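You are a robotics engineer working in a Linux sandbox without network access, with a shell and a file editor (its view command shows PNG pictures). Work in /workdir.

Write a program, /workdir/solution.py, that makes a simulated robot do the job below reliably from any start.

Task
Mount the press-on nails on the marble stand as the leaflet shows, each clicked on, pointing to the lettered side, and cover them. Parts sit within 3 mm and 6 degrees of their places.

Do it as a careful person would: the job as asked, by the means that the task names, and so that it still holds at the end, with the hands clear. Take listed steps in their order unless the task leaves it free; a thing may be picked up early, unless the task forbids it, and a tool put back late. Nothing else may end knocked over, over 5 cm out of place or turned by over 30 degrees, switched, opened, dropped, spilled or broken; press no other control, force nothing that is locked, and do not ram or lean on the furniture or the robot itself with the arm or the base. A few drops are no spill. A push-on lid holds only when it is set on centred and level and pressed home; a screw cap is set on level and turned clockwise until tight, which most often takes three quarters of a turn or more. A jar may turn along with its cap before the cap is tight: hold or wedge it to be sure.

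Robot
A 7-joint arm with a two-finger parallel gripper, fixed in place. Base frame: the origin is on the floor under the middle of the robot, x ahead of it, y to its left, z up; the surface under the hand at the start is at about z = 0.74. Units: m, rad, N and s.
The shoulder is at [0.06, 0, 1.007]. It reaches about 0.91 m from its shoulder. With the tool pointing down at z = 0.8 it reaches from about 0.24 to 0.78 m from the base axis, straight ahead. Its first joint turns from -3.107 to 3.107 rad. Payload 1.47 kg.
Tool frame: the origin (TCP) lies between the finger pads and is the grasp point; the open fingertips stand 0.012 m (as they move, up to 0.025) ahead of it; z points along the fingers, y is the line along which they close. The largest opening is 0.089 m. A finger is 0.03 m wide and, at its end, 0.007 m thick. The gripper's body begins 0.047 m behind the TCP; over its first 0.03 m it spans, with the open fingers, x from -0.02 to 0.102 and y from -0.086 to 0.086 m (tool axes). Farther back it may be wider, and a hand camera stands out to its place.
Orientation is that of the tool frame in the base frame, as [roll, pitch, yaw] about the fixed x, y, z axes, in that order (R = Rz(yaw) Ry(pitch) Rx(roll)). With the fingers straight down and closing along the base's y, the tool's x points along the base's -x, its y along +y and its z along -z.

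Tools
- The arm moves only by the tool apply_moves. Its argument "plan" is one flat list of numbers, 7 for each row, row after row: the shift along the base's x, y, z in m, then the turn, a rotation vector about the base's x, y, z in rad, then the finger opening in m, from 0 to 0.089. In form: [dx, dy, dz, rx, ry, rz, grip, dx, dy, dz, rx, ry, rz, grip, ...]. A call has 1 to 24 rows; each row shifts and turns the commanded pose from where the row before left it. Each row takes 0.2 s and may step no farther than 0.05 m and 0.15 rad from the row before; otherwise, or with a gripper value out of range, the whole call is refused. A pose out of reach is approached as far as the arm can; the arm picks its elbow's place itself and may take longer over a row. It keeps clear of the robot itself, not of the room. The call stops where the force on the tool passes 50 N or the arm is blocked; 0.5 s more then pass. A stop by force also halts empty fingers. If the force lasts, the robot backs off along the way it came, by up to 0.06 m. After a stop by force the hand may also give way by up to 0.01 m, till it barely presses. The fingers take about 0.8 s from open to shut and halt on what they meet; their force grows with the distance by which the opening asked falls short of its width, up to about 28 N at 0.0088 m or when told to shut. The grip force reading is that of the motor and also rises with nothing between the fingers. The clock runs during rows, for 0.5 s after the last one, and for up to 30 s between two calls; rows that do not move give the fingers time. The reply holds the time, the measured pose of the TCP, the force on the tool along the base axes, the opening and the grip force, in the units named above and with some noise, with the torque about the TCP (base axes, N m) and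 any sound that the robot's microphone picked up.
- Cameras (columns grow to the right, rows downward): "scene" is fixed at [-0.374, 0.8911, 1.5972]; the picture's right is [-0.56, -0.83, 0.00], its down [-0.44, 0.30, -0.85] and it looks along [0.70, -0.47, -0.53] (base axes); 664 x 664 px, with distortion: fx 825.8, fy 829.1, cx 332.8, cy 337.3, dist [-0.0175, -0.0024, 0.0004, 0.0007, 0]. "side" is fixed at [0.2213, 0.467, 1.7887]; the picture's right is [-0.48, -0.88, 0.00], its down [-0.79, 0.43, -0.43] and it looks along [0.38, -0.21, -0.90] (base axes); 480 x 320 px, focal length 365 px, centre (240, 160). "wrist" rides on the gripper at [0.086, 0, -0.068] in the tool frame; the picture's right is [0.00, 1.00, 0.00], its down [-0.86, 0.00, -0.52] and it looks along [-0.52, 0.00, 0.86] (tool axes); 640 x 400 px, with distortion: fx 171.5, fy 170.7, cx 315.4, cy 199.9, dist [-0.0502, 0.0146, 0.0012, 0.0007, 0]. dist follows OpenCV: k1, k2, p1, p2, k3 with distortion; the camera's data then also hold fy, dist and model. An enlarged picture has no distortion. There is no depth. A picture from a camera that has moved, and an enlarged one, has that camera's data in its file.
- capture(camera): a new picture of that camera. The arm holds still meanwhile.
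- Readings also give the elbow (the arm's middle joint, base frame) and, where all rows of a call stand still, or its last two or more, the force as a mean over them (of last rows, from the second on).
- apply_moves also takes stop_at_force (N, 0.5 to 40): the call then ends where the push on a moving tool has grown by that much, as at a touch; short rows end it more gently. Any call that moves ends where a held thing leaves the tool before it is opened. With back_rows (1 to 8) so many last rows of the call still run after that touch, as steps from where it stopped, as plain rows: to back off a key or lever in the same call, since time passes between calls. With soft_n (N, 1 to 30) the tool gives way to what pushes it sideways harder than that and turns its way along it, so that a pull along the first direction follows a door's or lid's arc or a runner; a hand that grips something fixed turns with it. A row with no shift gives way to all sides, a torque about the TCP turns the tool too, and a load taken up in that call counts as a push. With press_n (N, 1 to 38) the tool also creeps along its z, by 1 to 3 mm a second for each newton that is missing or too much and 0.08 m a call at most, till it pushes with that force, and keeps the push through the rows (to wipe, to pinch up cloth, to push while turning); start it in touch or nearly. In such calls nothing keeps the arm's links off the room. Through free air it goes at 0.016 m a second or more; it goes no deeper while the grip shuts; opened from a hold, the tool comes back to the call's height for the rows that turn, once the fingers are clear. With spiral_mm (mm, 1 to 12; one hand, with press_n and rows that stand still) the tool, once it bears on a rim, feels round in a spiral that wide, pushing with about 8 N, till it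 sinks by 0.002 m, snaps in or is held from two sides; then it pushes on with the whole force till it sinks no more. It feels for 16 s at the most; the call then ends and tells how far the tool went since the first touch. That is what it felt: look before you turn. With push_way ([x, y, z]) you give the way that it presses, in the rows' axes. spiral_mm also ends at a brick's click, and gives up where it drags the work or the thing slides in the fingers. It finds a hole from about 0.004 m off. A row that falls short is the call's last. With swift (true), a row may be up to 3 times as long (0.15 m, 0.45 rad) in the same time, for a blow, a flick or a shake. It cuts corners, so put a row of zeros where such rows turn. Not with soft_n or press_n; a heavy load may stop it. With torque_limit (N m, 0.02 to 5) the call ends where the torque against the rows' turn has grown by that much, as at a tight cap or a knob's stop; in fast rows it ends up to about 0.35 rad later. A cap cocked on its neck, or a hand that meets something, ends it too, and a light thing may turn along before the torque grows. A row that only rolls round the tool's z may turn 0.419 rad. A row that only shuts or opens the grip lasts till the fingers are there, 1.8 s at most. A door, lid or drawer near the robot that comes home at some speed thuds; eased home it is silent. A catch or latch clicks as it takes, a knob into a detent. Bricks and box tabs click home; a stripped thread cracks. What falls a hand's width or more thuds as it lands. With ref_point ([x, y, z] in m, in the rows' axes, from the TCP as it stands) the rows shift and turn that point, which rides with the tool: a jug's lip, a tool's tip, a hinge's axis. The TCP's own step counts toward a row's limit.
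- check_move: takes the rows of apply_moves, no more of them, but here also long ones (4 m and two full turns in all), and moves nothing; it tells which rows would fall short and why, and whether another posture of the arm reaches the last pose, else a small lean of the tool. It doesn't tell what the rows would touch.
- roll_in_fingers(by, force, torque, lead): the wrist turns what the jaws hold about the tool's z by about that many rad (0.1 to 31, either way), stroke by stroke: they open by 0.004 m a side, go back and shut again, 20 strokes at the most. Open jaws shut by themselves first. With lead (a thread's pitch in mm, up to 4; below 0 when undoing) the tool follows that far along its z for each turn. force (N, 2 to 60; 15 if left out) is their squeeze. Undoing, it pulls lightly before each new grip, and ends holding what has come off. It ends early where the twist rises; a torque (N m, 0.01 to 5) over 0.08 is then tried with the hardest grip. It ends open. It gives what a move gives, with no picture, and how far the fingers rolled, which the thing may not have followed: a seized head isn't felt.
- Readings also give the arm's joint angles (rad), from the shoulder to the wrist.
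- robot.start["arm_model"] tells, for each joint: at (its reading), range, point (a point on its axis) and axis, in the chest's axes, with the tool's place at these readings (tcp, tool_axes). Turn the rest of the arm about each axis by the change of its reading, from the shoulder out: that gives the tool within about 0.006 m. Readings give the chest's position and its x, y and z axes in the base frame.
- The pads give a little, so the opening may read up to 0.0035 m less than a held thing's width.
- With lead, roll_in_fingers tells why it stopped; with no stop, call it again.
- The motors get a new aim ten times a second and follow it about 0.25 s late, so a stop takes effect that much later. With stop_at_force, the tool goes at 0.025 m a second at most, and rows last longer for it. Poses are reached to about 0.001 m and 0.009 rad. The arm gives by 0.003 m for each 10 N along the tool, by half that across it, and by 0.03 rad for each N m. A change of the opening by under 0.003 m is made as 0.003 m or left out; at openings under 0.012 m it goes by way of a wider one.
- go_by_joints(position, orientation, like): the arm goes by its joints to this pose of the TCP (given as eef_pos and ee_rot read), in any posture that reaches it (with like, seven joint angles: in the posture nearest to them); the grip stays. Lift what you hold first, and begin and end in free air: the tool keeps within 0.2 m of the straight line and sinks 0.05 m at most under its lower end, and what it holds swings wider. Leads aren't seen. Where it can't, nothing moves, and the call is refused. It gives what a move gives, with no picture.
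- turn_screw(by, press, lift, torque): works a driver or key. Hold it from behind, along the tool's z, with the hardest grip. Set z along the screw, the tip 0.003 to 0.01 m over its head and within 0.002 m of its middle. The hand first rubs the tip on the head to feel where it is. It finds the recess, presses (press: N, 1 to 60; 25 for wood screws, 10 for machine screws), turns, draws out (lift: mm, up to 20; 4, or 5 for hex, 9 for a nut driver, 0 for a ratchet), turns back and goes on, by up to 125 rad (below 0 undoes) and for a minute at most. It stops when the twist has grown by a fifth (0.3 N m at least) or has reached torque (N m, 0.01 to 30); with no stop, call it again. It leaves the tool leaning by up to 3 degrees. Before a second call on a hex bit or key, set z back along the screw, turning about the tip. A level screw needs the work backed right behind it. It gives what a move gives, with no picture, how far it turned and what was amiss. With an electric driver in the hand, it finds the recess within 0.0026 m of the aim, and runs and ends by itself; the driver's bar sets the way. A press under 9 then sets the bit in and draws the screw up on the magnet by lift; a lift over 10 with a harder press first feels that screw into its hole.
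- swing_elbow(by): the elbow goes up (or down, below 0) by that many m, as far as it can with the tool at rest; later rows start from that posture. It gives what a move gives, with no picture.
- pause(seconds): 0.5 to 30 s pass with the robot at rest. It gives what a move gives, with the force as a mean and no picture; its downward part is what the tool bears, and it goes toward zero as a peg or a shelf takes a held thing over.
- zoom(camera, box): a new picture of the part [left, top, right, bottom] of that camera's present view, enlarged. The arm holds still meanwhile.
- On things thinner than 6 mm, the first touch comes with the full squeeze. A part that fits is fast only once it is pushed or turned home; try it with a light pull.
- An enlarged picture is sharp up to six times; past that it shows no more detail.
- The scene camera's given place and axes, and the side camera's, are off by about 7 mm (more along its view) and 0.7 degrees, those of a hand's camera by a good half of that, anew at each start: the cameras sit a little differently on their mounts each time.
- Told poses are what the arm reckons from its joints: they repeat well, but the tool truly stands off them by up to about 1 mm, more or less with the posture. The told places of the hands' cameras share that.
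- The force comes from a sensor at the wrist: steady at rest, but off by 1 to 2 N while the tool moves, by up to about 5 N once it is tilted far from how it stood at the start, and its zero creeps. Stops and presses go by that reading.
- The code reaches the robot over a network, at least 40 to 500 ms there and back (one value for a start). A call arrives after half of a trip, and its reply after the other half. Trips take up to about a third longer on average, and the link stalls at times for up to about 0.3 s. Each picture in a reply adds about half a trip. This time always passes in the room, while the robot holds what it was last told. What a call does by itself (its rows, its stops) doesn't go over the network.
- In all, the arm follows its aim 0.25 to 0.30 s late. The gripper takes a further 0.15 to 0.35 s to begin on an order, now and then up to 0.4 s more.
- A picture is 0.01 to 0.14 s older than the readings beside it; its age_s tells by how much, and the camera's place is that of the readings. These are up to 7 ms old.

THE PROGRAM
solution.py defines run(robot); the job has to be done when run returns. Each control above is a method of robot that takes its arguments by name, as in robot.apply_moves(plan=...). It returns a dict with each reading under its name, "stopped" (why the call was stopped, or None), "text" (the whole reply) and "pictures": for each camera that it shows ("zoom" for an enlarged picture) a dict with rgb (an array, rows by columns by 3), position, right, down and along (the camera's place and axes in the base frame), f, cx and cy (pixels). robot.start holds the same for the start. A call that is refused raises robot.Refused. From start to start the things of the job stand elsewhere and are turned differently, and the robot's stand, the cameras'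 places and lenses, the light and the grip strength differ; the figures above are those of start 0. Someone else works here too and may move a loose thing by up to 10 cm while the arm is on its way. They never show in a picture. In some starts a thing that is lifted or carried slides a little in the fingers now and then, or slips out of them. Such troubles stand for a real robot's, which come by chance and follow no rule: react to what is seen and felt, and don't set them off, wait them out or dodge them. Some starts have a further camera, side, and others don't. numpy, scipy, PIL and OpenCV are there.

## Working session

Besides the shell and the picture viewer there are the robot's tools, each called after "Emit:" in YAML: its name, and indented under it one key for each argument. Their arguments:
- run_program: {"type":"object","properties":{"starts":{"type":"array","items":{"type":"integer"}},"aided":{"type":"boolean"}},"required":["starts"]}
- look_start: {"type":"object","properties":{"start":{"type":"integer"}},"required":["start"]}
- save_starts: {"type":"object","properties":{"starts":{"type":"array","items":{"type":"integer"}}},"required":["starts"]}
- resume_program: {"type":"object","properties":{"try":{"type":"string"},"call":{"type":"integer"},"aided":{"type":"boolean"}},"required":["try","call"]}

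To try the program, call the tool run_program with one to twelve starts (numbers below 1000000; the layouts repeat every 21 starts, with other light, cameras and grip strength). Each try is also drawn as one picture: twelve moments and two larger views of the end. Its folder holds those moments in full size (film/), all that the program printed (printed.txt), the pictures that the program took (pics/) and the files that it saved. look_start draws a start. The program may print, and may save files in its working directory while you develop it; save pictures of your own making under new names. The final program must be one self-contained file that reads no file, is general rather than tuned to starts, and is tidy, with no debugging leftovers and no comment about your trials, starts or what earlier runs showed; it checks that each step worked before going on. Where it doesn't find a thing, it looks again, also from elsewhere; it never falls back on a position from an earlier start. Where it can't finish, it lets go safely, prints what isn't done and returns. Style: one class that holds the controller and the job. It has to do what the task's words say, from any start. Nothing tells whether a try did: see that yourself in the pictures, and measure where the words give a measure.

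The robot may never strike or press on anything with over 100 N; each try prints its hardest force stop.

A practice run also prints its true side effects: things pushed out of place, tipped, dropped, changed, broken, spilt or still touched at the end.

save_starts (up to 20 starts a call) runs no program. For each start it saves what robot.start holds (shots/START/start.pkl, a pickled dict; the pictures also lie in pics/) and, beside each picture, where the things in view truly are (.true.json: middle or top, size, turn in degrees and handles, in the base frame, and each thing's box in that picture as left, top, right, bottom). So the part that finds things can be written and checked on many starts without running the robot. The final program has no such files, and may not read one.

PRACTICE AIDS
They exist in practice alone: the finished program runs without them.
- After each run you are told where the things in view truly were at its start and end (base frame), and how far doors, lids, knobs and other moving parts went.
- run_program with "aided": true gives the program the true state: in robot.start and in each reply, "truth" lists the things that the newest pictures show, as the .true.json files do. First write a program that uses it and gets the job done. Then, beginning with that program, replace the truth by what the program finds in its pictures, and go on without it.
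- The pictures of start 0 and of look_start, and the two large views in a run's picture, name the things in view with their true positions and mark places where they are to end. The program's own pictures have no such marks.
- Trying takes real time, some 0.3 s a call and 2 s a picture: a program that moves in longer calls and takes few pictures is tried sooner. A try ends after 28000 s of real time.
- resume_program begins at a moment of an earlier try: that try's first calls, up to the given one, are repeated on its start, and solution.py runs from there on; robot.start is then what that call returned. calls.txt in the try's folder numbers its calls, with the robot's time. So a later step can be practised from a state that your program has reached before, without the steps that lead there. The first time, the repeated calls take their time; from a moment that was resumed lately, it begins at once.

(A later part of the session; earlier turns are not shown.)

```bash
cd /workdir && cat src/h_job.py
```

```text
    # ---- Handling

    def hold(self, thing):
        self.held = thing
        thing.axes_in_hand, thing.place_in_hand = self.axes.T @ thing.axes, self.axes.T @ (thing.place - self.tcp)

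    def hand_pose(self, place, axes):
        """The tool pose at which the held thing has this pose."""
        tool = axes @ self.held.axes_in_hand.T
        return place - tool @ self.held.place_in_hand, tool

    def hover(self, grasp, height):
        above = grasp.tcp + height * UP
        self.travel(above, grasp.axes, self.inverse(above[None], grasp.axes[None], grasp.joints[None])[0][0])
        self.settle()

    def pick(self, thing, grasp):
        """Checks from just above that a thing is still there, comes down round it and grips it."""
        self.stand_clear(grasp.opening)
        lift, thing.lift = thing.lift * UP, 0.0
        thing.place, grasp.tcp = thing.place + lift, grasp.tcp + lift
        self.hover(grasp, np.ptp(np.vstack(corners(thing))[:, 2]) + 0.015)
        now = self.look_again(thing)
        twist = now.axes @ thing.axes.T
        if now.share < 0.38 or np.linalg.norm(middle(now) - middle(thing)) > 9 * MM or abs(rotvec(twist)[2]) > 12 * DEG:
            raise self.lose(thing, "is no longer where it was")
        tcp, axes = now.place + twist @ (grasp.tcp - thing.place), twist @ grasp.axes
        thing.place, thing.axes = now.place, now.axes
        self.come_down(thing, tcp, axes, lift)
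        self.set_grip(0)
        if self.width < 5 * MM or grasp.put is None and abs(self.width - grasp.width) > 3.5 * MM:
            self.set_grip(grasp.opening)
            raise self.lose(thing, "was not gripped well")
        thing.place = thing.place + axes[:, 1] * ((self.tcp - tcp) @ axes[:, 1])
        if thing.kind not in NAILS and grasp.put is None:
            thing.axes = self.axes @ hand_axes(np.pi / 2).T
        self.hold(thing)

    def look_again(self, thing):
        """Where one close picture shows a thing whose height and attitude are known."""
        view = self.picture(middle(thing), 0.032)
        now = max(self.recognise(thing.kind, middle(thing), [view], [], thing.axes),
                  self.refit(thing, view, (2, 2, 0, 0, 0, 6), np.eye(3)), key=lambda guess: guess.share)
        if thing.kind == "cover":
            now.share = min(now.share, self.face_cover(now, 25) + 0.15 * (tilt(now) > 3 * DEG))
        return now

    def come_down(self, thing, tcp, axes, lift):
        """Lowers the open fingers round a thing.  Close over a floor, they feel for it and take their height from it."""
        gap = self.hand_clearance(tcp[None] - lift, axes[None], self.grip, self.floors())[0] - SKIN
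        try:
            self.reach(np.r_[tcp[:2], self.tcp[2] - 8 * MM], axes)
            self.reach(tcp + 5 * MM * UP, axes)
        except Setback:
            raise self.lose(thing, "was in the way of the fingers") from None
        if self.feel_down(self.tcp[2] - tcp[2] + (gap + 3 * MM) * (gap < 2.5 * MM)):
            if self.tcp[2] > tcp[2] + 2 * MM:
                raise self.lose(thing, "was in the way of the fingers")
            thing.place[2] += self.tcp[2] + gap - tcp[2]
            tcp[2] = self.tcp[2] + gap
        if self.tcp[2] < tcp[2] - 0.4 * MM:
            self.reach(tcp, axes)

    def release(self, room):
        """Opens the fingers by some room on each side and lifts them off the thing."""
        thing, self.held = self.held, None
        self.set_grip(self.width + 2 * room)
        self.rise(np.ptp(np.vstack(corners(thing))[:, 2]) + 0.012)
        self.settle()

    def set_aside(self, lean, sag=0.0):
        """Sets the held thing down on a free part of the table, with the hand at a lean, allowing for some sag."""
        thing, load = self.held, self.load()
        others = self.solids()[1:]
        spots = np.array([(x, y, self.table + 5 * MM) for x in np.arange(0.33, 0.55, 0.03) for y in np.arange(-0.3, 0.5, 0.04)])
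        room = np.minimum(self.distance(spots, others), [self.on_table(spot) for spot in spots])
        cost = 40 * np.maximum(0, (0.15 if thing.kind == "cover" else 0.09) - room) + np.linalg.norm(spots - (thing.place + self.stand.place) / 2, axis=1)
        choices = [(rank, yaw) for rank in cost.argsort()[:6] for yaw in np.arange(0, 360, 30) * DEG]
        axes = np.array([hand_axes(yaw, lean) for _, yaw in choices])
        points = load @ axes.transpose(0, 2, 1)
        tcp = np.array([spots[rank] for rank, _ in choices]) - points.mean(1)
        tcp[:, 2] = self.table - points[..., 2].min(1)
        gap = self.hand_clearance(tcp, axes, self.width + 0.02, others, load)
        joints, effort = self.postures(tcp + (0.025 + sag) * UP, axes)
        total = effort + self.postures(tcp, axes)[1] + [4 * cost[rank] for rank, _ in choices] + 1000 * (gap < 0.012)
        best = total.argmin()
        if total[best] > 500:
            raise Setback("there was no room to set a thing down")
        self.travel(tcp[best] + (0.025 + sag) * UP, axes[best], joints[best])
        self.reach(tcp[best] + (0.01 + sag) * UP, axes[best])
        self.put_down(0.025 + sag)

    def put_down(self, depth):
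        """Lowers the held thing till it touches, lets go and forgets its pose, which it may change as it settles."""
        thing = self.held
        self.feel_down(depth)
        self.release(0.01)
        self.lose(thing, "was put down")
        return thing

    # ---- Mounting

    def goal(self, kind, seat):
        stand = self.stand
        return pose(kind, stand.place + stand.axes @ (seat * HOLE_PITCH, 0, FITS[kind][0] * MM),
                    stand.axes @ turn(-np.pi / 2 * UP * (kind in NAILS)))

    def free_seats(self, kind):
        taken = [thing.seat for thing in self.things() if thing.kind == kind]
        return [seat for seat in (range(2, -3, -1) if kind == "holder" else [SEATS[kind]]) if seat not in taken]

    def look_at_stand(self):
        view = self.picture(self.stand.place + PLATE[3] * MM * UP, 0.085)
        stand = pose("stand", self.stand.place, self.stand.axes)
        if self.fit(stand, [view], (3, 3, 3, 0, 0, 2), (14, 10, 7, 5, 4)) < 0.4:
            self.stand_moved = True
            raise Setback("the stand is no longer where it was")
        top = PLATE[3] * MM * UP
        stand.place = self.ground_point(view, self.project(view, stand.place + top), self.table + top[2]) - top
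        self.place_stand(stand)

    def look_at_seat(self, kind, seat, view):
        """Corrects the stand's place by one of its holes or holders; tells whether a picture shows it."""
        known = self.goal("holder", seat)
        if kind == "hole":
            known = pose(kind, np.r_[known.place[:2], self.table], known.axes)
        now = self.refit(known, view, (2, 2, 0, 0, 0, 0), known.axes)
        if now.share > 0.4:
            self.place_stand(pose("stand", self.stand.place + now.place - known.place, self.stand.axes))
        return now.share > 0.4

    def look_in_hand(self):
        """Measures how the held thing sits in the fingers."""
        thing = self.held
        view = self.picture(middle(thing) - 0.008 * UP * (thing.kind == "holder"), 0.032)
        now = self.refit(thing, view, (2, 1, 0, 0, 2, 4 * (thing.kind in NAILS)), self.axes)
        if thing.kind == "cover":
            now.place, now.axes = now.place + middle(now) - middle(pose("cover", now.place, thing.axes)), thing.axes
            now.share = min(now.share, self.face_cover(now, 20))
        if now.share < 0.3:
            raise Setback(f"the {thing.name} has turned in the fingers")
        thing.place, thing.axes = now.place, now.axes
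        self.hold(thing)
        return view

    def line_up(self, seat):
        """The pose that the held thing is to take, from a picture that shows it just above its place."""
        kind = self.held.kind
        view = self.look_in_hand()
        if kind == "cover":
            self.look_at_stand()
        elif not self.look_at_seat("holder" if kind in NAILS else "hole", seat, view):
            self.look_at_stand()
            if kind in NAILS:
                self.parts = [part for part in self.parts if (part.kind, part.seat) != ("holder", seat)]
            raise Setback(f"the place for the {self.held.name} is not as it should be")
        return self.goal(kind, seat)

    def insert(self, seat):
        """Lowers the held thing into its seat.  A part first touches the rim, which tells how deep it sits in the hand."""
        thing = self.held
        depth = (FITS[thing.kind][1] - FITS[thing.kind][0]) * MM
        goal = self.goal(thing.kind, seat)
        self.travel(*self.hand_pose(np.r_[goal.place[:2], self.table + 0.095], goal.axes))
        self.settle()
        self.look_at_stand()
        self.look_in_hand()
        goal = self.goal(thing.kind, seat)
        self.reach(*self.hand_pose(goal.place + (depth + 7 * MM) * UP, goal.axes))
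        for offset in RIM_SPOTS[thing.kind] + [(0, 0), (0, 0), (0, 1), (0, -1), (1, 0), (-1, 0)]:
            on_rim = offset in RIM_SPOTS[thing.kind]
            goal = self.line_up(seat)
            aim = goal.place + self.stand.axes[:, :2] @ offset * MM
            self.reach(*self.hand_pose(aim + (depth + (7 if on_rim else 2.5) * MM) * UP, goal.axes), 0.4 * MM)
            self.snapped = False
            if not self.feel_down(depth + 12 * MM, force=2.5 if on_rim else 7):
                raise Setback(f"the {thing.name} found nothing under it")
            height = thing.place[2] - goal.place[2]
            if height < depth / 2 and not on_rim:
                return
            thing.place[2] += depth - height
            self.hold(thing)
            self.rise(5 * MM)
            self.reach(*self.hand_pose(goal.place + (depth + 5 * MM) * UP, goal.axes), 1.5 * MM)
        raise Setback(f"the {thing.name} does not go in")

    def press(self):
        """Pushes straight down, harder and harder, till a snap is heard; tells whether it was.

        The arm bends under the push, so its aim is led against the bending and the hand stays over the part.
        """
        self.settle()
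        tcp, axes, rest = self.tcp, self.axes, self.wrench

        def bear(force):
            astray = np.r_[(tcp - self.tcp) * (1, 1, 0), rotvec(axes @ self.axes.T)]
            change = astray - self.compliance() @ (rest + (0, 0, force, 0, 0, 0) - self.wrench)
            return self.rows(change[:3], change[3:], 2)

        force = 0
        while not self.snapped and force < (31 if self.held else 42) and tcp[2] - self.tcp[2] < 3.5 * MM and bear(force + 3.5):
            force += 3.5
        for _ in range(8):
            if self.wrench[2] - rest[2] < 2:
                break
            bear(max(0, self.wrench[2] - rest[2] - 10))
        return self.snapped

    def confirm(self, thing):
        """Checks that a thing sits at its place."""
        goal = self.goal(thing.kind, thing.seat)
        now = self.look_again(pose(thing.kind, goal.place, thing.axes))
        if now.share < 0.36 or np.linalg.norm(now.place - goal.place) > 2.5 * MM:
            raise self.lose(thing, "does not sit at its place")
        thing.place, thing.axes = now.place, now.axes

    def mount(self, thing):
        """Brings a thing to its seat or, if it cannot be taken the right way or is not due, stands it up elsewhere."""
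        grasp = self.plan(thing)
        if grasp is None:
            self.failures[thing.kind] += 0.5
            self.make_room(thing)
            return
        if grasp.put is not None or any(rank(other) < rank(thing) for other in self.loose()):
            self.failures[thing.kind] += 0.25
            self.shift(thing, grasp)
            return
        if thing.kind == "cover" and not self.review():
            return
        self.pick(thing, grasp)
        self.rise(0.025)
        seat = self.free_seats(thing.kind)[0]
        self.insert(seat)
        thing.clicked = thing.kind in NAILS and self.press()
        thing.seat = seat
        self.release(4 * MM)
        self.confirm(thing)
        self.failures[thing.kind] /= 2

    def shift(self, thing, grasp):
        """Moves a thing to a free part of the table."""
        self.pick(thing, grasp)
        self.rise(0.025)
        self.set_aside(grasp.put or 0.0)
        self.inspect_again(thing)

    def make_room(self, thing):
        """Frees a part that offers no grasp: takes away a loose thing beside it, nudges it, or takes out a bare holder."""
        topped = [part.seat for part in self.parts if part.kind in NAILS]
        beside = [other for other in self.things() if other is not thing
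                  and self.distance(middle(thing), self.bulk(other)) < 0.04
                  and (other.seat is None or other.seat not in topped and self.failures[thing.kind] > 2)]
        for other in sorted(beside, key=lambda other: other.seat is not None):
            self.ignored = other
            helps, self.ignored = self.plan(thing), None
            grasp = helps and self.plan(other)
            if grasp:
                self.shift(other, grasp)
                return
        self.nudge(thing)

    def pushes(self, thing):
        """Ways to shove a part towards open room with the shut fingertips."""
        centre, solids = middle(thing), self.solids(thing)
        points = BODIES[thing.kind] @ thing.axes.T + thing.place - centre
        found = []
        for yaw, far in product(heading(self.stand.axes[:, 0]) + np.arange(0, 360, 22.5) * DEG, (0.02, 0.011)):
            way = level(yaw)
            ahead = self.distance(centre + points[::2] + far * way + 2 * MM * UP, solids[1:]).min()
            if ahead < -1.5 * MM or self.on_table(centre + far * way) < 0.05:
                continue
            for across, lean, height in product((0, 180, 90, -90), (0, -25, 25, -50), (3, 6, 9)):
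                axes = hand_axes(yaw + across * DEG, lean * DEG)
                tips = (cuboid(30, 14, 0, 0) + (0, 0, fingertip(0))) @ axes.T
                lead = tips[tips @ way > (tips @ way).max() - MM].mean(0)
                start = centre + way * ((points @ way).min() - 4 * MM) + (points[:, 2].min() + height * MM) * UP - lead
                path = start + np.vstack([np.outer((0.03, 0.012), UP), np.outer(np.linspace(0, far + 4 * MM, 4), way)])
                gap = self.hand_clearance(path, np.array([axes] * len(path)), 0, solids).min()
                if gap > 2.2 * MM:
                    found.append(Record(tcp=start, axes=axes, way=way, far=far + 4 * MM, cost=0.02 * abs(lean)
                                        + 0.4 * (across % 180 == 0) + 0.1 * height - 100 * far
                                        - 60 * min(ahead, 0.03) - 150 * min(gap, 8 * MM)))
        return found

    def nudge(self, thing):
        push = self.choose(self.pushes(thing), 1.0)
        if push is None:
            raise self.lose(thing, "cannot be reached")
        self.stand_clear(0)
        self.hover(push, 0.035)
        self.lose(thing, "is being moved")
        self.reach(push.tcp, push.axes)
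        self.move(push.tcp + push.far * push.way, step=3 * MM, stop_at_force=6)
        self.move(push.tcp, step=5 * MM)
        self.inspect_again(pose(thing.kind, thing.place + push.far * push.way, thing.axes))

    def inspect_again(self, thing):
        self.haze = 50
        self.stand_clear(WIDE_OPEN)
        self.inspect([thing.kind], middle(thing))

    def push_home(self, nail):
        """Clicks a nail on with the shut fingertips."""
        self.stand_clear(0)
        self.over_stand(nail.seat * HOLE_PITCH, nail.place[2] - self.table + 0.01 + fingertip(0))
        self.look_at_stand()
        self.confirm(nail)
        self.reach(nail.place + (0.021 + fingertip(0)) * UP)
        self.snapped = False
        if self.feel_down(0.01):
            self.press()
            nail.clicked = True
        self.rise(0.025)
        self.settle()
        self.confirm(nail)

    def askew(self, nail):
        allowed = min(3.5 + 0.5 * self.failures[nail.kind], 5) * DEG
        return abs(wrap(heading(nail.axes[:, 0]) - heading(-self.stand.axes[:, 1]))) > allowed

    def straighten(self, nail):
        """Turns a mounted nail till it points to the lettered side."""
        self.failures[nail.kind] += 0.5
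        grasp = self.choose(self.upright_grasps(nail), 0)
        if grasp is None:
            raise Setback(f"the {nail.name} cannot be turned")
        self.pick(nail, grasp)
        self.look_in_hand()
        self.reach(*self.hand_pose(nail.place, self.goal(nail.kind, nail.seat).axes))
        self.release(4 * MM)
        self.confirm(nail)

    # ---- The job

    def loose(self):
        return [thing for thing in self.things() if thing.seat is None]

    def undone(self):
        nails = {part.kind: part for part in self.parts if part.kind in NAILS and part.seat is not None}
        lacking = [f"{len(self.free_seats('holder'))} holders are not in their holes"] * bool(self.free_seats("holder"))
        for kind in NAILS:
            if kind not in nails:
                lacking.append(f"the {kind} nail is not mounted")
            elif not nails[kind].clicked or self.askew(nails[kind]):
                lacking.append(f"the {kind} nail is not clicked on straight")
        return lacking + ["the cover is not on"] * bool(self.free_seats("cover"))

    def step(self):
        """Does the next thing in the leaflet's order, but first takes off the stand what has fallen on it."""
        if self.missing() or self.stand_moved:
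            self.task = "search"
            self.search()
            self.stand_moved = False
            return
        self.haze, self.last_seen = 0, None
        for nail in self.parts:
            if nail.kind in NAILS and nail.seat is not None and (not nail.clicked or self.askew(nail)):
                self.task = nail.kind
                (self.straighten if nail.clicked else self.push_home)(nail)
                return
        over_marble = [self.solid(self.stand, *MARBLE[:2], 0, 200)]
        thing = min(self.loose(), key=lambda thing: (
            self.distance(middle(thing), over_marble) > 0, rank(thing),
            (tilt(thing) > 7 * DEG) + np.linalg.norm(thing.place - self.shoulder)
            + 3 * int(self.failures[thing.kind]) * self.chance.random()))
        self.task = thing.kind
        self.mount(thing)

    def review(self):
        """Looks over all the nails once more before they are covered; tells whether all is well."""
        self.stand_clear(WIDE_OPEN)
        self.over_stand(0, 0.13)
        self.look_at_stand()
        nails = [part for part in self.parts if part.kind in NAILS]
        for nail in nails:
            self.confirm(nail)
        return not any(map(self.askew, nails))

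    def let_go(self):
        """Sets down what the hand still holds, which may hang lower than is known."""
        for attempt in (lambda: (self.rise(0.03), self.set_aside(0.0, 0.025)), lambda: self.put_down(0.15)):
            try:
                if self.held:
                    attempt()
            except Setback as setback:
                print(f"Setback: {setback}.")

    def work(self):
        while self.undone() and max(self.failures.values(), default=0) < 9:
            try:
                self.step()
            except (Setback, self.robot.Refused, ValueError, cv2.error) as setback:
                print(f"Setback: {setback}.")
                self.failures[self.task] += 1
                self.let_go()
        self.haze = 150
        self.stand_clear(WIDE_OPEN)
        print("Not done: " + "; ".join(self.undone()) + "." if self.undone() else "The nails are mounted and covered.")


def run(robot):
    NailDisplay(robot).work()
```

```bash
cd /workdir && cat src/c_camera.py src/e_survey.py; cat src/dev_log.py; cat build.sh; cat src/x_cover.py
```

```text
    # ---- Pictures

    @staticmethod
    def camera_axes(picture):
        return Rotation.from_matrix(np.transpose([picture[key] for key in ("right", "down", "along")])).as_matrix()

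    def picture(self, target, reach):
        """An enlarged picture of the hand camera that shows this much above and below a point."""
        lens = self.lens
        height, width = lens["rgb"].shape[:2]
        seen = (self.axes @ self.mount_axes).T @ (target - self.tcp - self.axes @ self.mount_place)
        ray = seen[:2] / max(seen[2], 0.02)
        k1, k2 = lens.get("dist", (0, 0))[:2]
        centre = ray * (1 + k1 * (ray @ ray) + k2 * (ray @ ray) ** 2) * lens["f"] + (lens["cx"], lens["cy"])
        half = np.clip(lens["f"] * reach / max(seen[2], 0.02), height / 12, height / 2) * np.array([width / height, 1])
        centre = np.clip(centre, half, (width, height) - half)
        box = [int(round(value)) for value in (*(centre - half), *(centre + half))]
        shot = self.robot.zoom(camera="wrist", box=box)["pictures"]["zoom"]
        return self.view(shot, self.tcp, self.axes, self.width)

    def view(self, shot, tcp, axes, opening):
        rgb = np.asarray(shot["rgb"], np.float32)
        return Record(rgb=rgb, soft=cv2.GaussianBlur(np.sqrt(rgb), (0, 0), 1.0), f=shot["f"],
                      centre=np.array([shot["cx"], shot["cy"]]), place=np.array(shot["position"], float),
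                      axes=self.camera_axes(shot), tcp=tcp, tool=axes, opening=opening, classes=None, anchor=None,
                      slack=np.zeros(6))

    def eye(self, view):
        """Where the camera truly stood."""
        error = self.mount_error + view.slack
        return view.place + view.axes @ error[:3], view.axes @ cv2.Rodrigues(error[3:])[0]

    def project(self, view, points):
        place, axes = self.eye(view)
        seen = (points - place) @ axes
        return seen[..., :2] / np.maximum(seen[..., 2:], 0.01) * view.f + view.centre

    def ground_point(self, view, pixels, height):
        """Where the rays through pixels meet a level plane."""
        place, axes = self.eye(view)
        flat = (np.asarray(pixels, float) - view.centre) / view.f
        rays = np.concatenate([flat, np.ones_like(flat[..., :1])], -1) @ axes.T
        return place + rays * (height - place[2]) / np.minimum(rays[..., 2:], -0.05)

    def camera_pose(self, target, yaw, slant, distance, above=0.0):
        """The tool pose that sees a point at a slant from the vertical, so far above the picture's middle."""
        pitch = np.arctan2(-self.mount_axes[0, 2], self.mount_axes[2, 2])
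        axes = hand_axes(yaw, slant + above - pitch)
        sight = level(yaw) * np.sin(slant) - UP * np.cos(slant)
        return target - distance * sight - axes @ self.mount_place, axes

    def face(self, target, distance, slants=(30, 45), yaws=None, above=0.0):
        """Brings the camera to a clear view of a point."""
        yaws = np.arange(0, 360, 20) * DEG if yaws is None else yaws
        choices = [(yaw, slant * DEG, far, 0.4 * rank + 12 * (far - distance)) for yaw in yaws
                   for rank, slant in enumerate(slants) for far in (distance, distance + 0.04, distance + 0.09)]
        tcp, axes = map(np.array, zip(*(self.camera_pose(target, *choice[:3], above) for choice in choices)))
        eyes = tcp + axes @ self.mount_place
        sight = target + unit(eyes - target)[:, None] * np.arange(0.012, 0.12, 0.006)[:, None]
        hidden = np.maximum(0, 0.008 - self.distance(sight, self.solids()[1:])).max(1)
        cost = np.array([choice[3] for choice in choices]) + 300 * hidden
        clear = np.flatnonzero(self.hand_clearance(tcp, axes, self.grip, self.solids()) > 0.02)
        if len(clear):
            joints, effort = self.postures(tcp[clear], axes[clear])
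            total = cost[clear] + effort
            if np.isfinite(total.min()):
                best = total.argmin()
                self.travel(tcp[clear[best]], axes[clear[best]], joints[best])
                self.settle()
                return
        raise Setback("no clear view was found")

    def sidestep(self):
        """Shifts the camera for the second picture of a pair."""
        spots = self.tcp + np.array([0.06 * side * self.axes[:, 1] + rise * UP for rise in (0.01, 0.05) for side in (1, -1)])
        axes, solids = np.array([self.axes] * len(spots)), self.solids()
        joints, miss = self.inverse(spots, axes, [self.joints] * len(spots))
        gap = np.minimum(self.hand_clearance(spots, axes, self.grip, solids), self.arm_clearance(joints, solids))
        free = (gap > 0.012) & (miss < MM)
        if not free.any():
            raise Setback("there was no room for a second picture")
        self.move(spots[free.argmax()])
        self.settle()

    def tiles(self):
        """Overlapping pictures of all the table that is in reach, from other places after each search in vain."""
        side = 1 if self.tcp[1] >= 0 else -1
        far, near = TILES[self.vain_searches % 2]
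        for radius, slant, yaw in [(0.68, 30, a) for a in far] + [(0.37, 8, a) for a in near]:
            if self.vain_searches > 1:
                radius, slant, yaw = np.array([radius, slant, yaw]) + self.chance.uniform(-1, 1, 3) * (0.06, 8, 3)
            yaw *= side * DEG
            target = np.r_[self.shoulder[:2], self.table] + radius * level(yaw)
            try:
                self.face(target, 0.36 / np.cos(slant * DEG), (slant,), yaw + np.array([0, -10, 10]) * DEG, 20 * DEG)
            except Setback as setback:
                print(f"A view is left out: {setback}.")
            yield self.picture(target, 0.18)


    # ---- The lie of the table

    def overhead(self, views, height, weights):
        """A map, seen from straight above, of the weights of the colours that pictures show at a height."""
        values = np.array([weights.get(name, 0) for name in COLOURS], np.float32)
        ground = np.dstack([MAP_GRID, np.full(MAP_GRID.shape[:2], self.table + height * MM)])
        total, count = np.zeros((2, *ground.shape[:2]), np.float32)
        for view in views:
            pixels = self.project(view, ground).astype(np.float32)
            open_view = 1 - self.silhouette(view, self.fingers(view)).astype(np.float32)
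            total += cv2.remap(values[self.classes(view)] * open_view, pixels, None, cv2.INTER_LINEAR)
            count += cv2.remap(open_view, pixels, None, cv2.INTER_LINEAR)
        return total / np.maximum(count, 1)

    def search_map(self, kind, chart, boxes, yaws):
        """Where a pattern of boxes (length, width, offset across, weight) matches a map best, and how well."""
        size = int(max(box[0] for box in boxes) * MM / MAP_STEP * 0.6) + 10
        padded = cv2.copyMakeBorder(chart, size, size, size, size, cv2.BORDER_CONSTANT)
        best = -np.inf, None
        for yaw in yaws:
            axes = turn((yaw - 90) * DEG * UP)
            stencil = np.zeros((2 * size + 1,) * 2, np.float32)
            for length, width, offset, weight in boxes:
                points = (cuboid(length, width, 0, 0) + (0, offset * MM, 0)) @ axes.T
                paint(stencil, points[:, :2] / MAP_STEP + size, weight)
            _, score, _, (column, row) = cv2.minMaxLoc(cv2.matchTemplate(padded, stencil / np.abs(stencil).sum(),
                                                                         cv2.TM_CCORR))
            if score > best[0]:
                best = score, pose(kind, [*MAP_GRID[row, column], self.table], axes)
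        return best

    @staticmethod
    def patches(chart, least):
        """The outlines of the patches of a map that cover at least so many square metres."""
        outlines = cv2.findContours((chart > 0.5).astype(np.uint8), cv2.RETR_EXTERNAL, cv2.CHAIN_APPROX_SIMPLE)[0]
        return [MAP_GRID[outline[:, 0, 1], outline[:, 0, 0]].astype(np.float32) for outline in outlines
                if cv2.contourArea(outline) * MAP_STEP ** 2 > least]

    def map_stand(self, views):
        """Finds the stand; its y axis points away from the lettered side, which faces the robot."""
        chart = self.overhead(views, MARBLE[3], {"white": 1, "dark": 1})
        score, stand = self.search_map("marble", chart, [(MARBLE[0] + 50, MARBLE[1] + 50, 0, -1), (*MARBLE[:2], 0, 1)],
                                       range(-90, 90, 4))
        if score < 0.25 or self.on_table(stand.place) < 0:
            raise Setback("the stand was not found")
        self.fit(stand, views, (8, 8, 0, 0, 0, 3), (10, 6))
        stand = pose("stand", stand.place, stand.axes)
        self.fit(stand, views, (4, 4, 0, 0, 0, 2), (10, 8, 6, 4), calibrate=not self.calibrated)
        self.place_stand(stand)

    def place_stand(self, stand):
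        """Takes a new pose for the stand, and for all that sits on it."""
        for thing in self.things():
            if thing.seat is not None:
                twist = stand.axes @ self.stand.axes.T
                thing.place, thing.axes = stand.place + twist @ (thing.place - self.stand.place), twist @ thing.axes
        self.stand = stand

    def map_table(self, views):
        """Finds the table's edges and the large things that the hand has to keep clear of."""
        chart = cv2.morphologyEx(self.overhead(views, 0, {"table": 1, "mat": 1}), cv2.MORPH_OPEN, disc(9))
        self.table_top = cv2.convexHull(max(self.patches(chart, 0), key=cv2.contourArea))
        inside = paint(np.zeros(chart.shape, np.float32), (self.table_top[:, 0] - MAP_GRID[0, 0]) / MAP_STEP)
        self.clutter, self.boards = [], []
        for patch in self.patches(self.overhead(views, 0, {"cloth": 2}) * inside, 0.003):
            centre, (length, width), yaw = cv2.minAreaRect(patch)
            heap = pose("cloth", [*centre, self.table], turn(yaw * DEG * UP))
            self.clutter.append(self.solid(heap, length / MM, width / MM, 0, 85, 0.3 * min(length, width) / MM))
        chart = self.overhead(views, BOARD[3], {"wood": 1, "holder": 1}) * inside
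        for _ in range(2):
            score, board = self.search_map("board", chart, [(BOARD[0] + 20, BOARD[1] + 20, 0, -1), (*BOARD[:2], 0, 1)],
                                           range(-90, 90, 4))
            if score > 0.45:
                self.fit(board, views, (6, 6, 0, 0, 0, 3), (8, 5, 4))
                self.boards.append(board)
                paint(chart, (corners(board)[0][:, :2] - MAP_GRID[0, 0]) / MAP_STEP, 0)
        chart = self.overhead(views, 0, {"white": 1, "dark": 1, "table": -1}) * inside
        _, self.leaflet = self.search_map("leaflet", chart, [(LEAFLET[0] + 60, 60, 0, -1), (LEAFLET[0], 30, 15, 1)],
                                          range(-45, 46, 3))
        self.fit(self.leaflet, views, (10, 10, 0, 0, 0, 3), (10, 6, 4))


import pickle, time, traceback
np.set_printoptions(suppress=True, linewidth=200, precision=2)
def brief(x):
    if isinstance(x, Thing):
        return '<%s %s rpy%s s%.2f%s>' % (x.kind, (x.place*1e3).round(1), Rotation.from_matrix(x.axes).as_euler('xyz', degrees=True).round(1), x.share, '' if x.seat is None else ' seat%d' % x.seat)
    if isinstance(x, Record):
        if hasattr(x, 'rgb'): return 'v%d' % x.n
        if hasattr(x, 'put'): return 'grasp(w%.1f o%.1f tcp%s lean%.0f put%s c%.1f)' % (x.width*1e3, x.opening*1e3, (x.tcp*1e3).round(1), -np.degrees(np.arcsin(x.axes[2,0])), None if x.put is None else round(x.put/DEG), x.cost)
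        return 'rec'
    if isinstance(x, np.ndarray): return str((x*1e3).round(1)) if x.shape == (3,) else 'arr'
    if isinstance(x, (list, tuple)): return '[' + ' '.join(brief(y) for y in x[:3]) + (' ..]' if len(x) > 3 else ']')
    if isinstance(x, float): return '%.4g' % x
    return str(x) if not callable(x) else 'fn'
class Dev(NailDisplay):
    n = 0; depth = 0; t = 0; calls = 0; quiet = 0
    out = None; shares = []
    def log(self, *a):
        if Dev.out is None: Dev.out = open('log.txt', 'w')
        print('%6.1f #%d %s' % (self.t, self.calls, ' ' * self.depth), *a, file=Dev.out, flush=True)
    def read(self, reply):
        self.t = reply.get('time', 0)
        if reply.get('heard') or reply.get('stopped'): self.log('!', reply.get('heard'), (reply.get("stopped") or "").replace("stopped in ", "").replace("the force on the tool", "F")[:38], (np.array(reply['eef_pos'])*1e3).round(1), np.array(reply['ft_force']), 'w%.1f' % (reply['width']*1e3))
        super().read(reply)
    def view(self, shot, tcp, axes, opening):
        self.n += 1
        held = self.held and pose(self.held.kind, self.held.place, self.held.axes)
        pickle.dump(dict(shot={k: (cv2.imencode('.png', v)[1] if k == 'rgb' else v) for k, v in shot.items()}, tcp=tcp, axes=axes, opening=opening, joints=self.joints, tag=self.task, truth=self.truth,
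                         state=dict({k: getattr(self, k) for k in 'balance dim table_top table mount_error clutter haze'.split()},
                                    **{k: (lambda x: x and vars(x))(getattr(self, k)) for k in ('stand', 'cover', 'leaflet', 'held')},
                                    **{k: [vars(x) for x in getattr(self, k)] for k in ('parts', 'boards')})), open('v%03d.pkl' % self.n, 'wb'))
        v = super().view(shot, tcp, axes, opening); v.n = self.n
        return v
    def fit(self, thing, views, play, *a, **k):
        before = pose(thing.kind, thing.place, thing.axes)
        share = super().fit(thing, views, play, *a, **k)
        self.shares.append(share)
        if not self.quiet:
            self.log('fit', thing.kind, brief(views), 's%.2f' % share, 'd', ((thing.place - before.place)*1e3).round(2), (rotvec(thing.axes @ before.axes.T)/DEG).round(2), *(['mount', self.mount_error/np.repeat([MM, DEG], 3)] if k.get('calibrate') else []))
        return share
    def recognise(self, kind, near, views, known=(), attitude=None, rests=RESTS):
        self.quiet += 1; r = super().recognise(kind, near, views, known, attitude, rests); self.quiet -= 1
        self.log('recognise', brief(views), brief(r), 'd', ((middle(r) - near)*1e3).round(2), '' if attitude is None else 'dyaw %.1f' % (rotvec(r.axes @ attitude.T)[2]/DEG))
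        return r
    def refit(self, thing, view, play, frame, span=2):
        self.quiet += 1; r = super().refit(thing, view, play, frame, span); self.quiet -= 1
        self.log('refit', brief(view), brief(r), 'd', ((r.place - thing.place)*1e3).round(2), (rotvec(r.axes @ thing.axes.T)/DEG).round(1)); return r
    def face_cover(self, cover, span, play=1.5):
        a = pose('cover', cover.place, cover.axes); r = super().face_cover(cover, span, play)
        self.log('face_cover v%d' % self.n, brief(cover), 'w%.2f' % r, 'd', ((middle(cover) - middle(a))*1e3).round(2), (rotvec(cover.axes @ a.axes.T)/DEG).round(1)); return r
    def check_seats(self):
        self.quiet += 1; self.shares = []; super().check_seats(); self.quiet -= 1; self.log('seats best', max(self.shares, default=0))
    def hold(self, thing):
        super().hold(thing); self.log('hold', (thing.place_in_hand*1e3).round(2), 'w%.1f' % (self.width*1e3), brief(thing))
    pressing = None
    def press(self):
        self.pressing = self.tcp
        try: return super().press()
        finally: self.pressing = None
    def rows(self, *a, **k):
        r = super().rows(*a, **k)
        if self.pressing is not None: self.log('bear', ((self.tcp - self.pressing)*1e3).round(1), self.wrench)
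        return r
    def hop(self, tcp, axes, joints):
        self.aim = (self.joints, joints, self.tcp, tcp); return super().hop(tcp, axes, joints)
    def reach(self, tcp, axes=None, within=0.6 * MM):
        t0 = self.t; super().reach(tcp, axes, within); self.log('reach %.0fs' % (self.t - t0), (tcp*1e3).round(1), 'err', ((self.tcp - tcp)*1e3).round(2), '' if axes is None else (rotvec(self.axes @ axes.T)/DEG).round(2))
    def feel_down(self, depth, force=2.5, step=MM):
        a = self.tcp; r = super().feel_down(depth, force, step); self.log('feel_down %.1f' % (depth*1e3), r, ((self.tcp - a)*1e3).round(2), self.wrench[:3]); return r
def traced(name):
    plain = getattr(Dev, name)
    def f(self, *a, **k):
        self.log(name, *[brief(x) for x in a]); self.depth += 1; t0 = time.process_time()
        try:
            r = plain(self, *a, **k)
            if r is not None and name not in ('survey', 'calibrate', 'look_in_hand'): self.log('->', brief(r), 'cpu %.1f' % (time.process_time() - t0))
            return r
        except Setback as e:
            self.log('SETBACK', e); raise
        except Exception as e:
            self.log('ERROR', traceback.format_exc()[-600:]); raise
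        finally: self.depth -= 1
    setattr(Dev, name, f)
for name in 'survey calibrate search inspect note plan pick release set_aside insert line_up check_seats make_room nudge shift press confirm mount push_home straighten let_go retreat review'.split(): traced(name)
def run(robot):
    pickle.dump(dict(robot.start), open('start.pkl', 'wb'))
    Dev.truth = None
    d = globals().get("Dev_factory", Dev)(robot)
    def counted(name):
        plain = getattr(robot, name)
        def f(**k):
            try: r = plain(**k)
            except robot.Refused as e: d.log('REFUSED', name, str(e)[:30], *d.aim); raise
            d.calls += 1
            if name == 'zoom': d.truth = r.get('truth')
            return r
        setattr(robot, name, f)
    for name in ('apply_moves', 'go_by_joints', 'pause', 'zoom'): counted(name)
    try: d.work()
    except Exception: print(traceback.format_exc()[-700:])
    print('t %.0f calls %d pics %d cpu %.0f' % (d.t, d.calls, d.n, time.process_time()))
#!/bin/sh
cd /workdir; cat src/a_head.py > _s.py; echo >> _s.py
cat src/b_motion.py src/c_camera.py src/d_vision.py src/e_survey.py src/f_grasp.py src/g_find.py src/h_job.py >> _s.py
if [ "$1" = dev ]; then cat _s.py src/dev_log.py $2 > solution.py; else cp _s.py solution.py; fi
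python3 -c "import solution"; wc -l solution.py

class CoverChaos(Dev):
    left = 3
    def loose(self): return [self.cover] if self.cover.seat is None else []
    def review(self): return True
    def undone(self): return ["cover"] * bool(self.free_seats("cover"))
    def insert(self, seat):
        if not self.left: return super().insert(seat)
        self.left -= 1
        r = self.rng; thing = self.held
        place = self.stand.place + self.stand.axes @ (r.uniform(-.04, .04), r.uniform(-.06, .12), r.uniform(.07, .1))
        axes = self.stand.axes @ turn([0, 0, r.uniform(-.4, .4)]) @ turn([r.choice([-1, 1]) * r.uniform(0.1, .6), 0, 0])
        self.travel(*self.hand_pose(place, axes))
        self.log('CHAOS drop', brief(thing)); print('forced drop')
        self.held = None; self.set_grip(0.04); self.settle(); self.settle()
        self.failures['cover'] = 0; self.failures['search'] = 6
        raise self.lose(thing, 'was dropped on purpose')
def Dev_factory(robot):
    d = CoverChaos(robot)
    d.rng = np.random.default_rng(int(abs(robot.start['eef_pos'][0] * 1e6 + robot.start['eef_pos'][1] * 1e5)) + 1)
    return d
```

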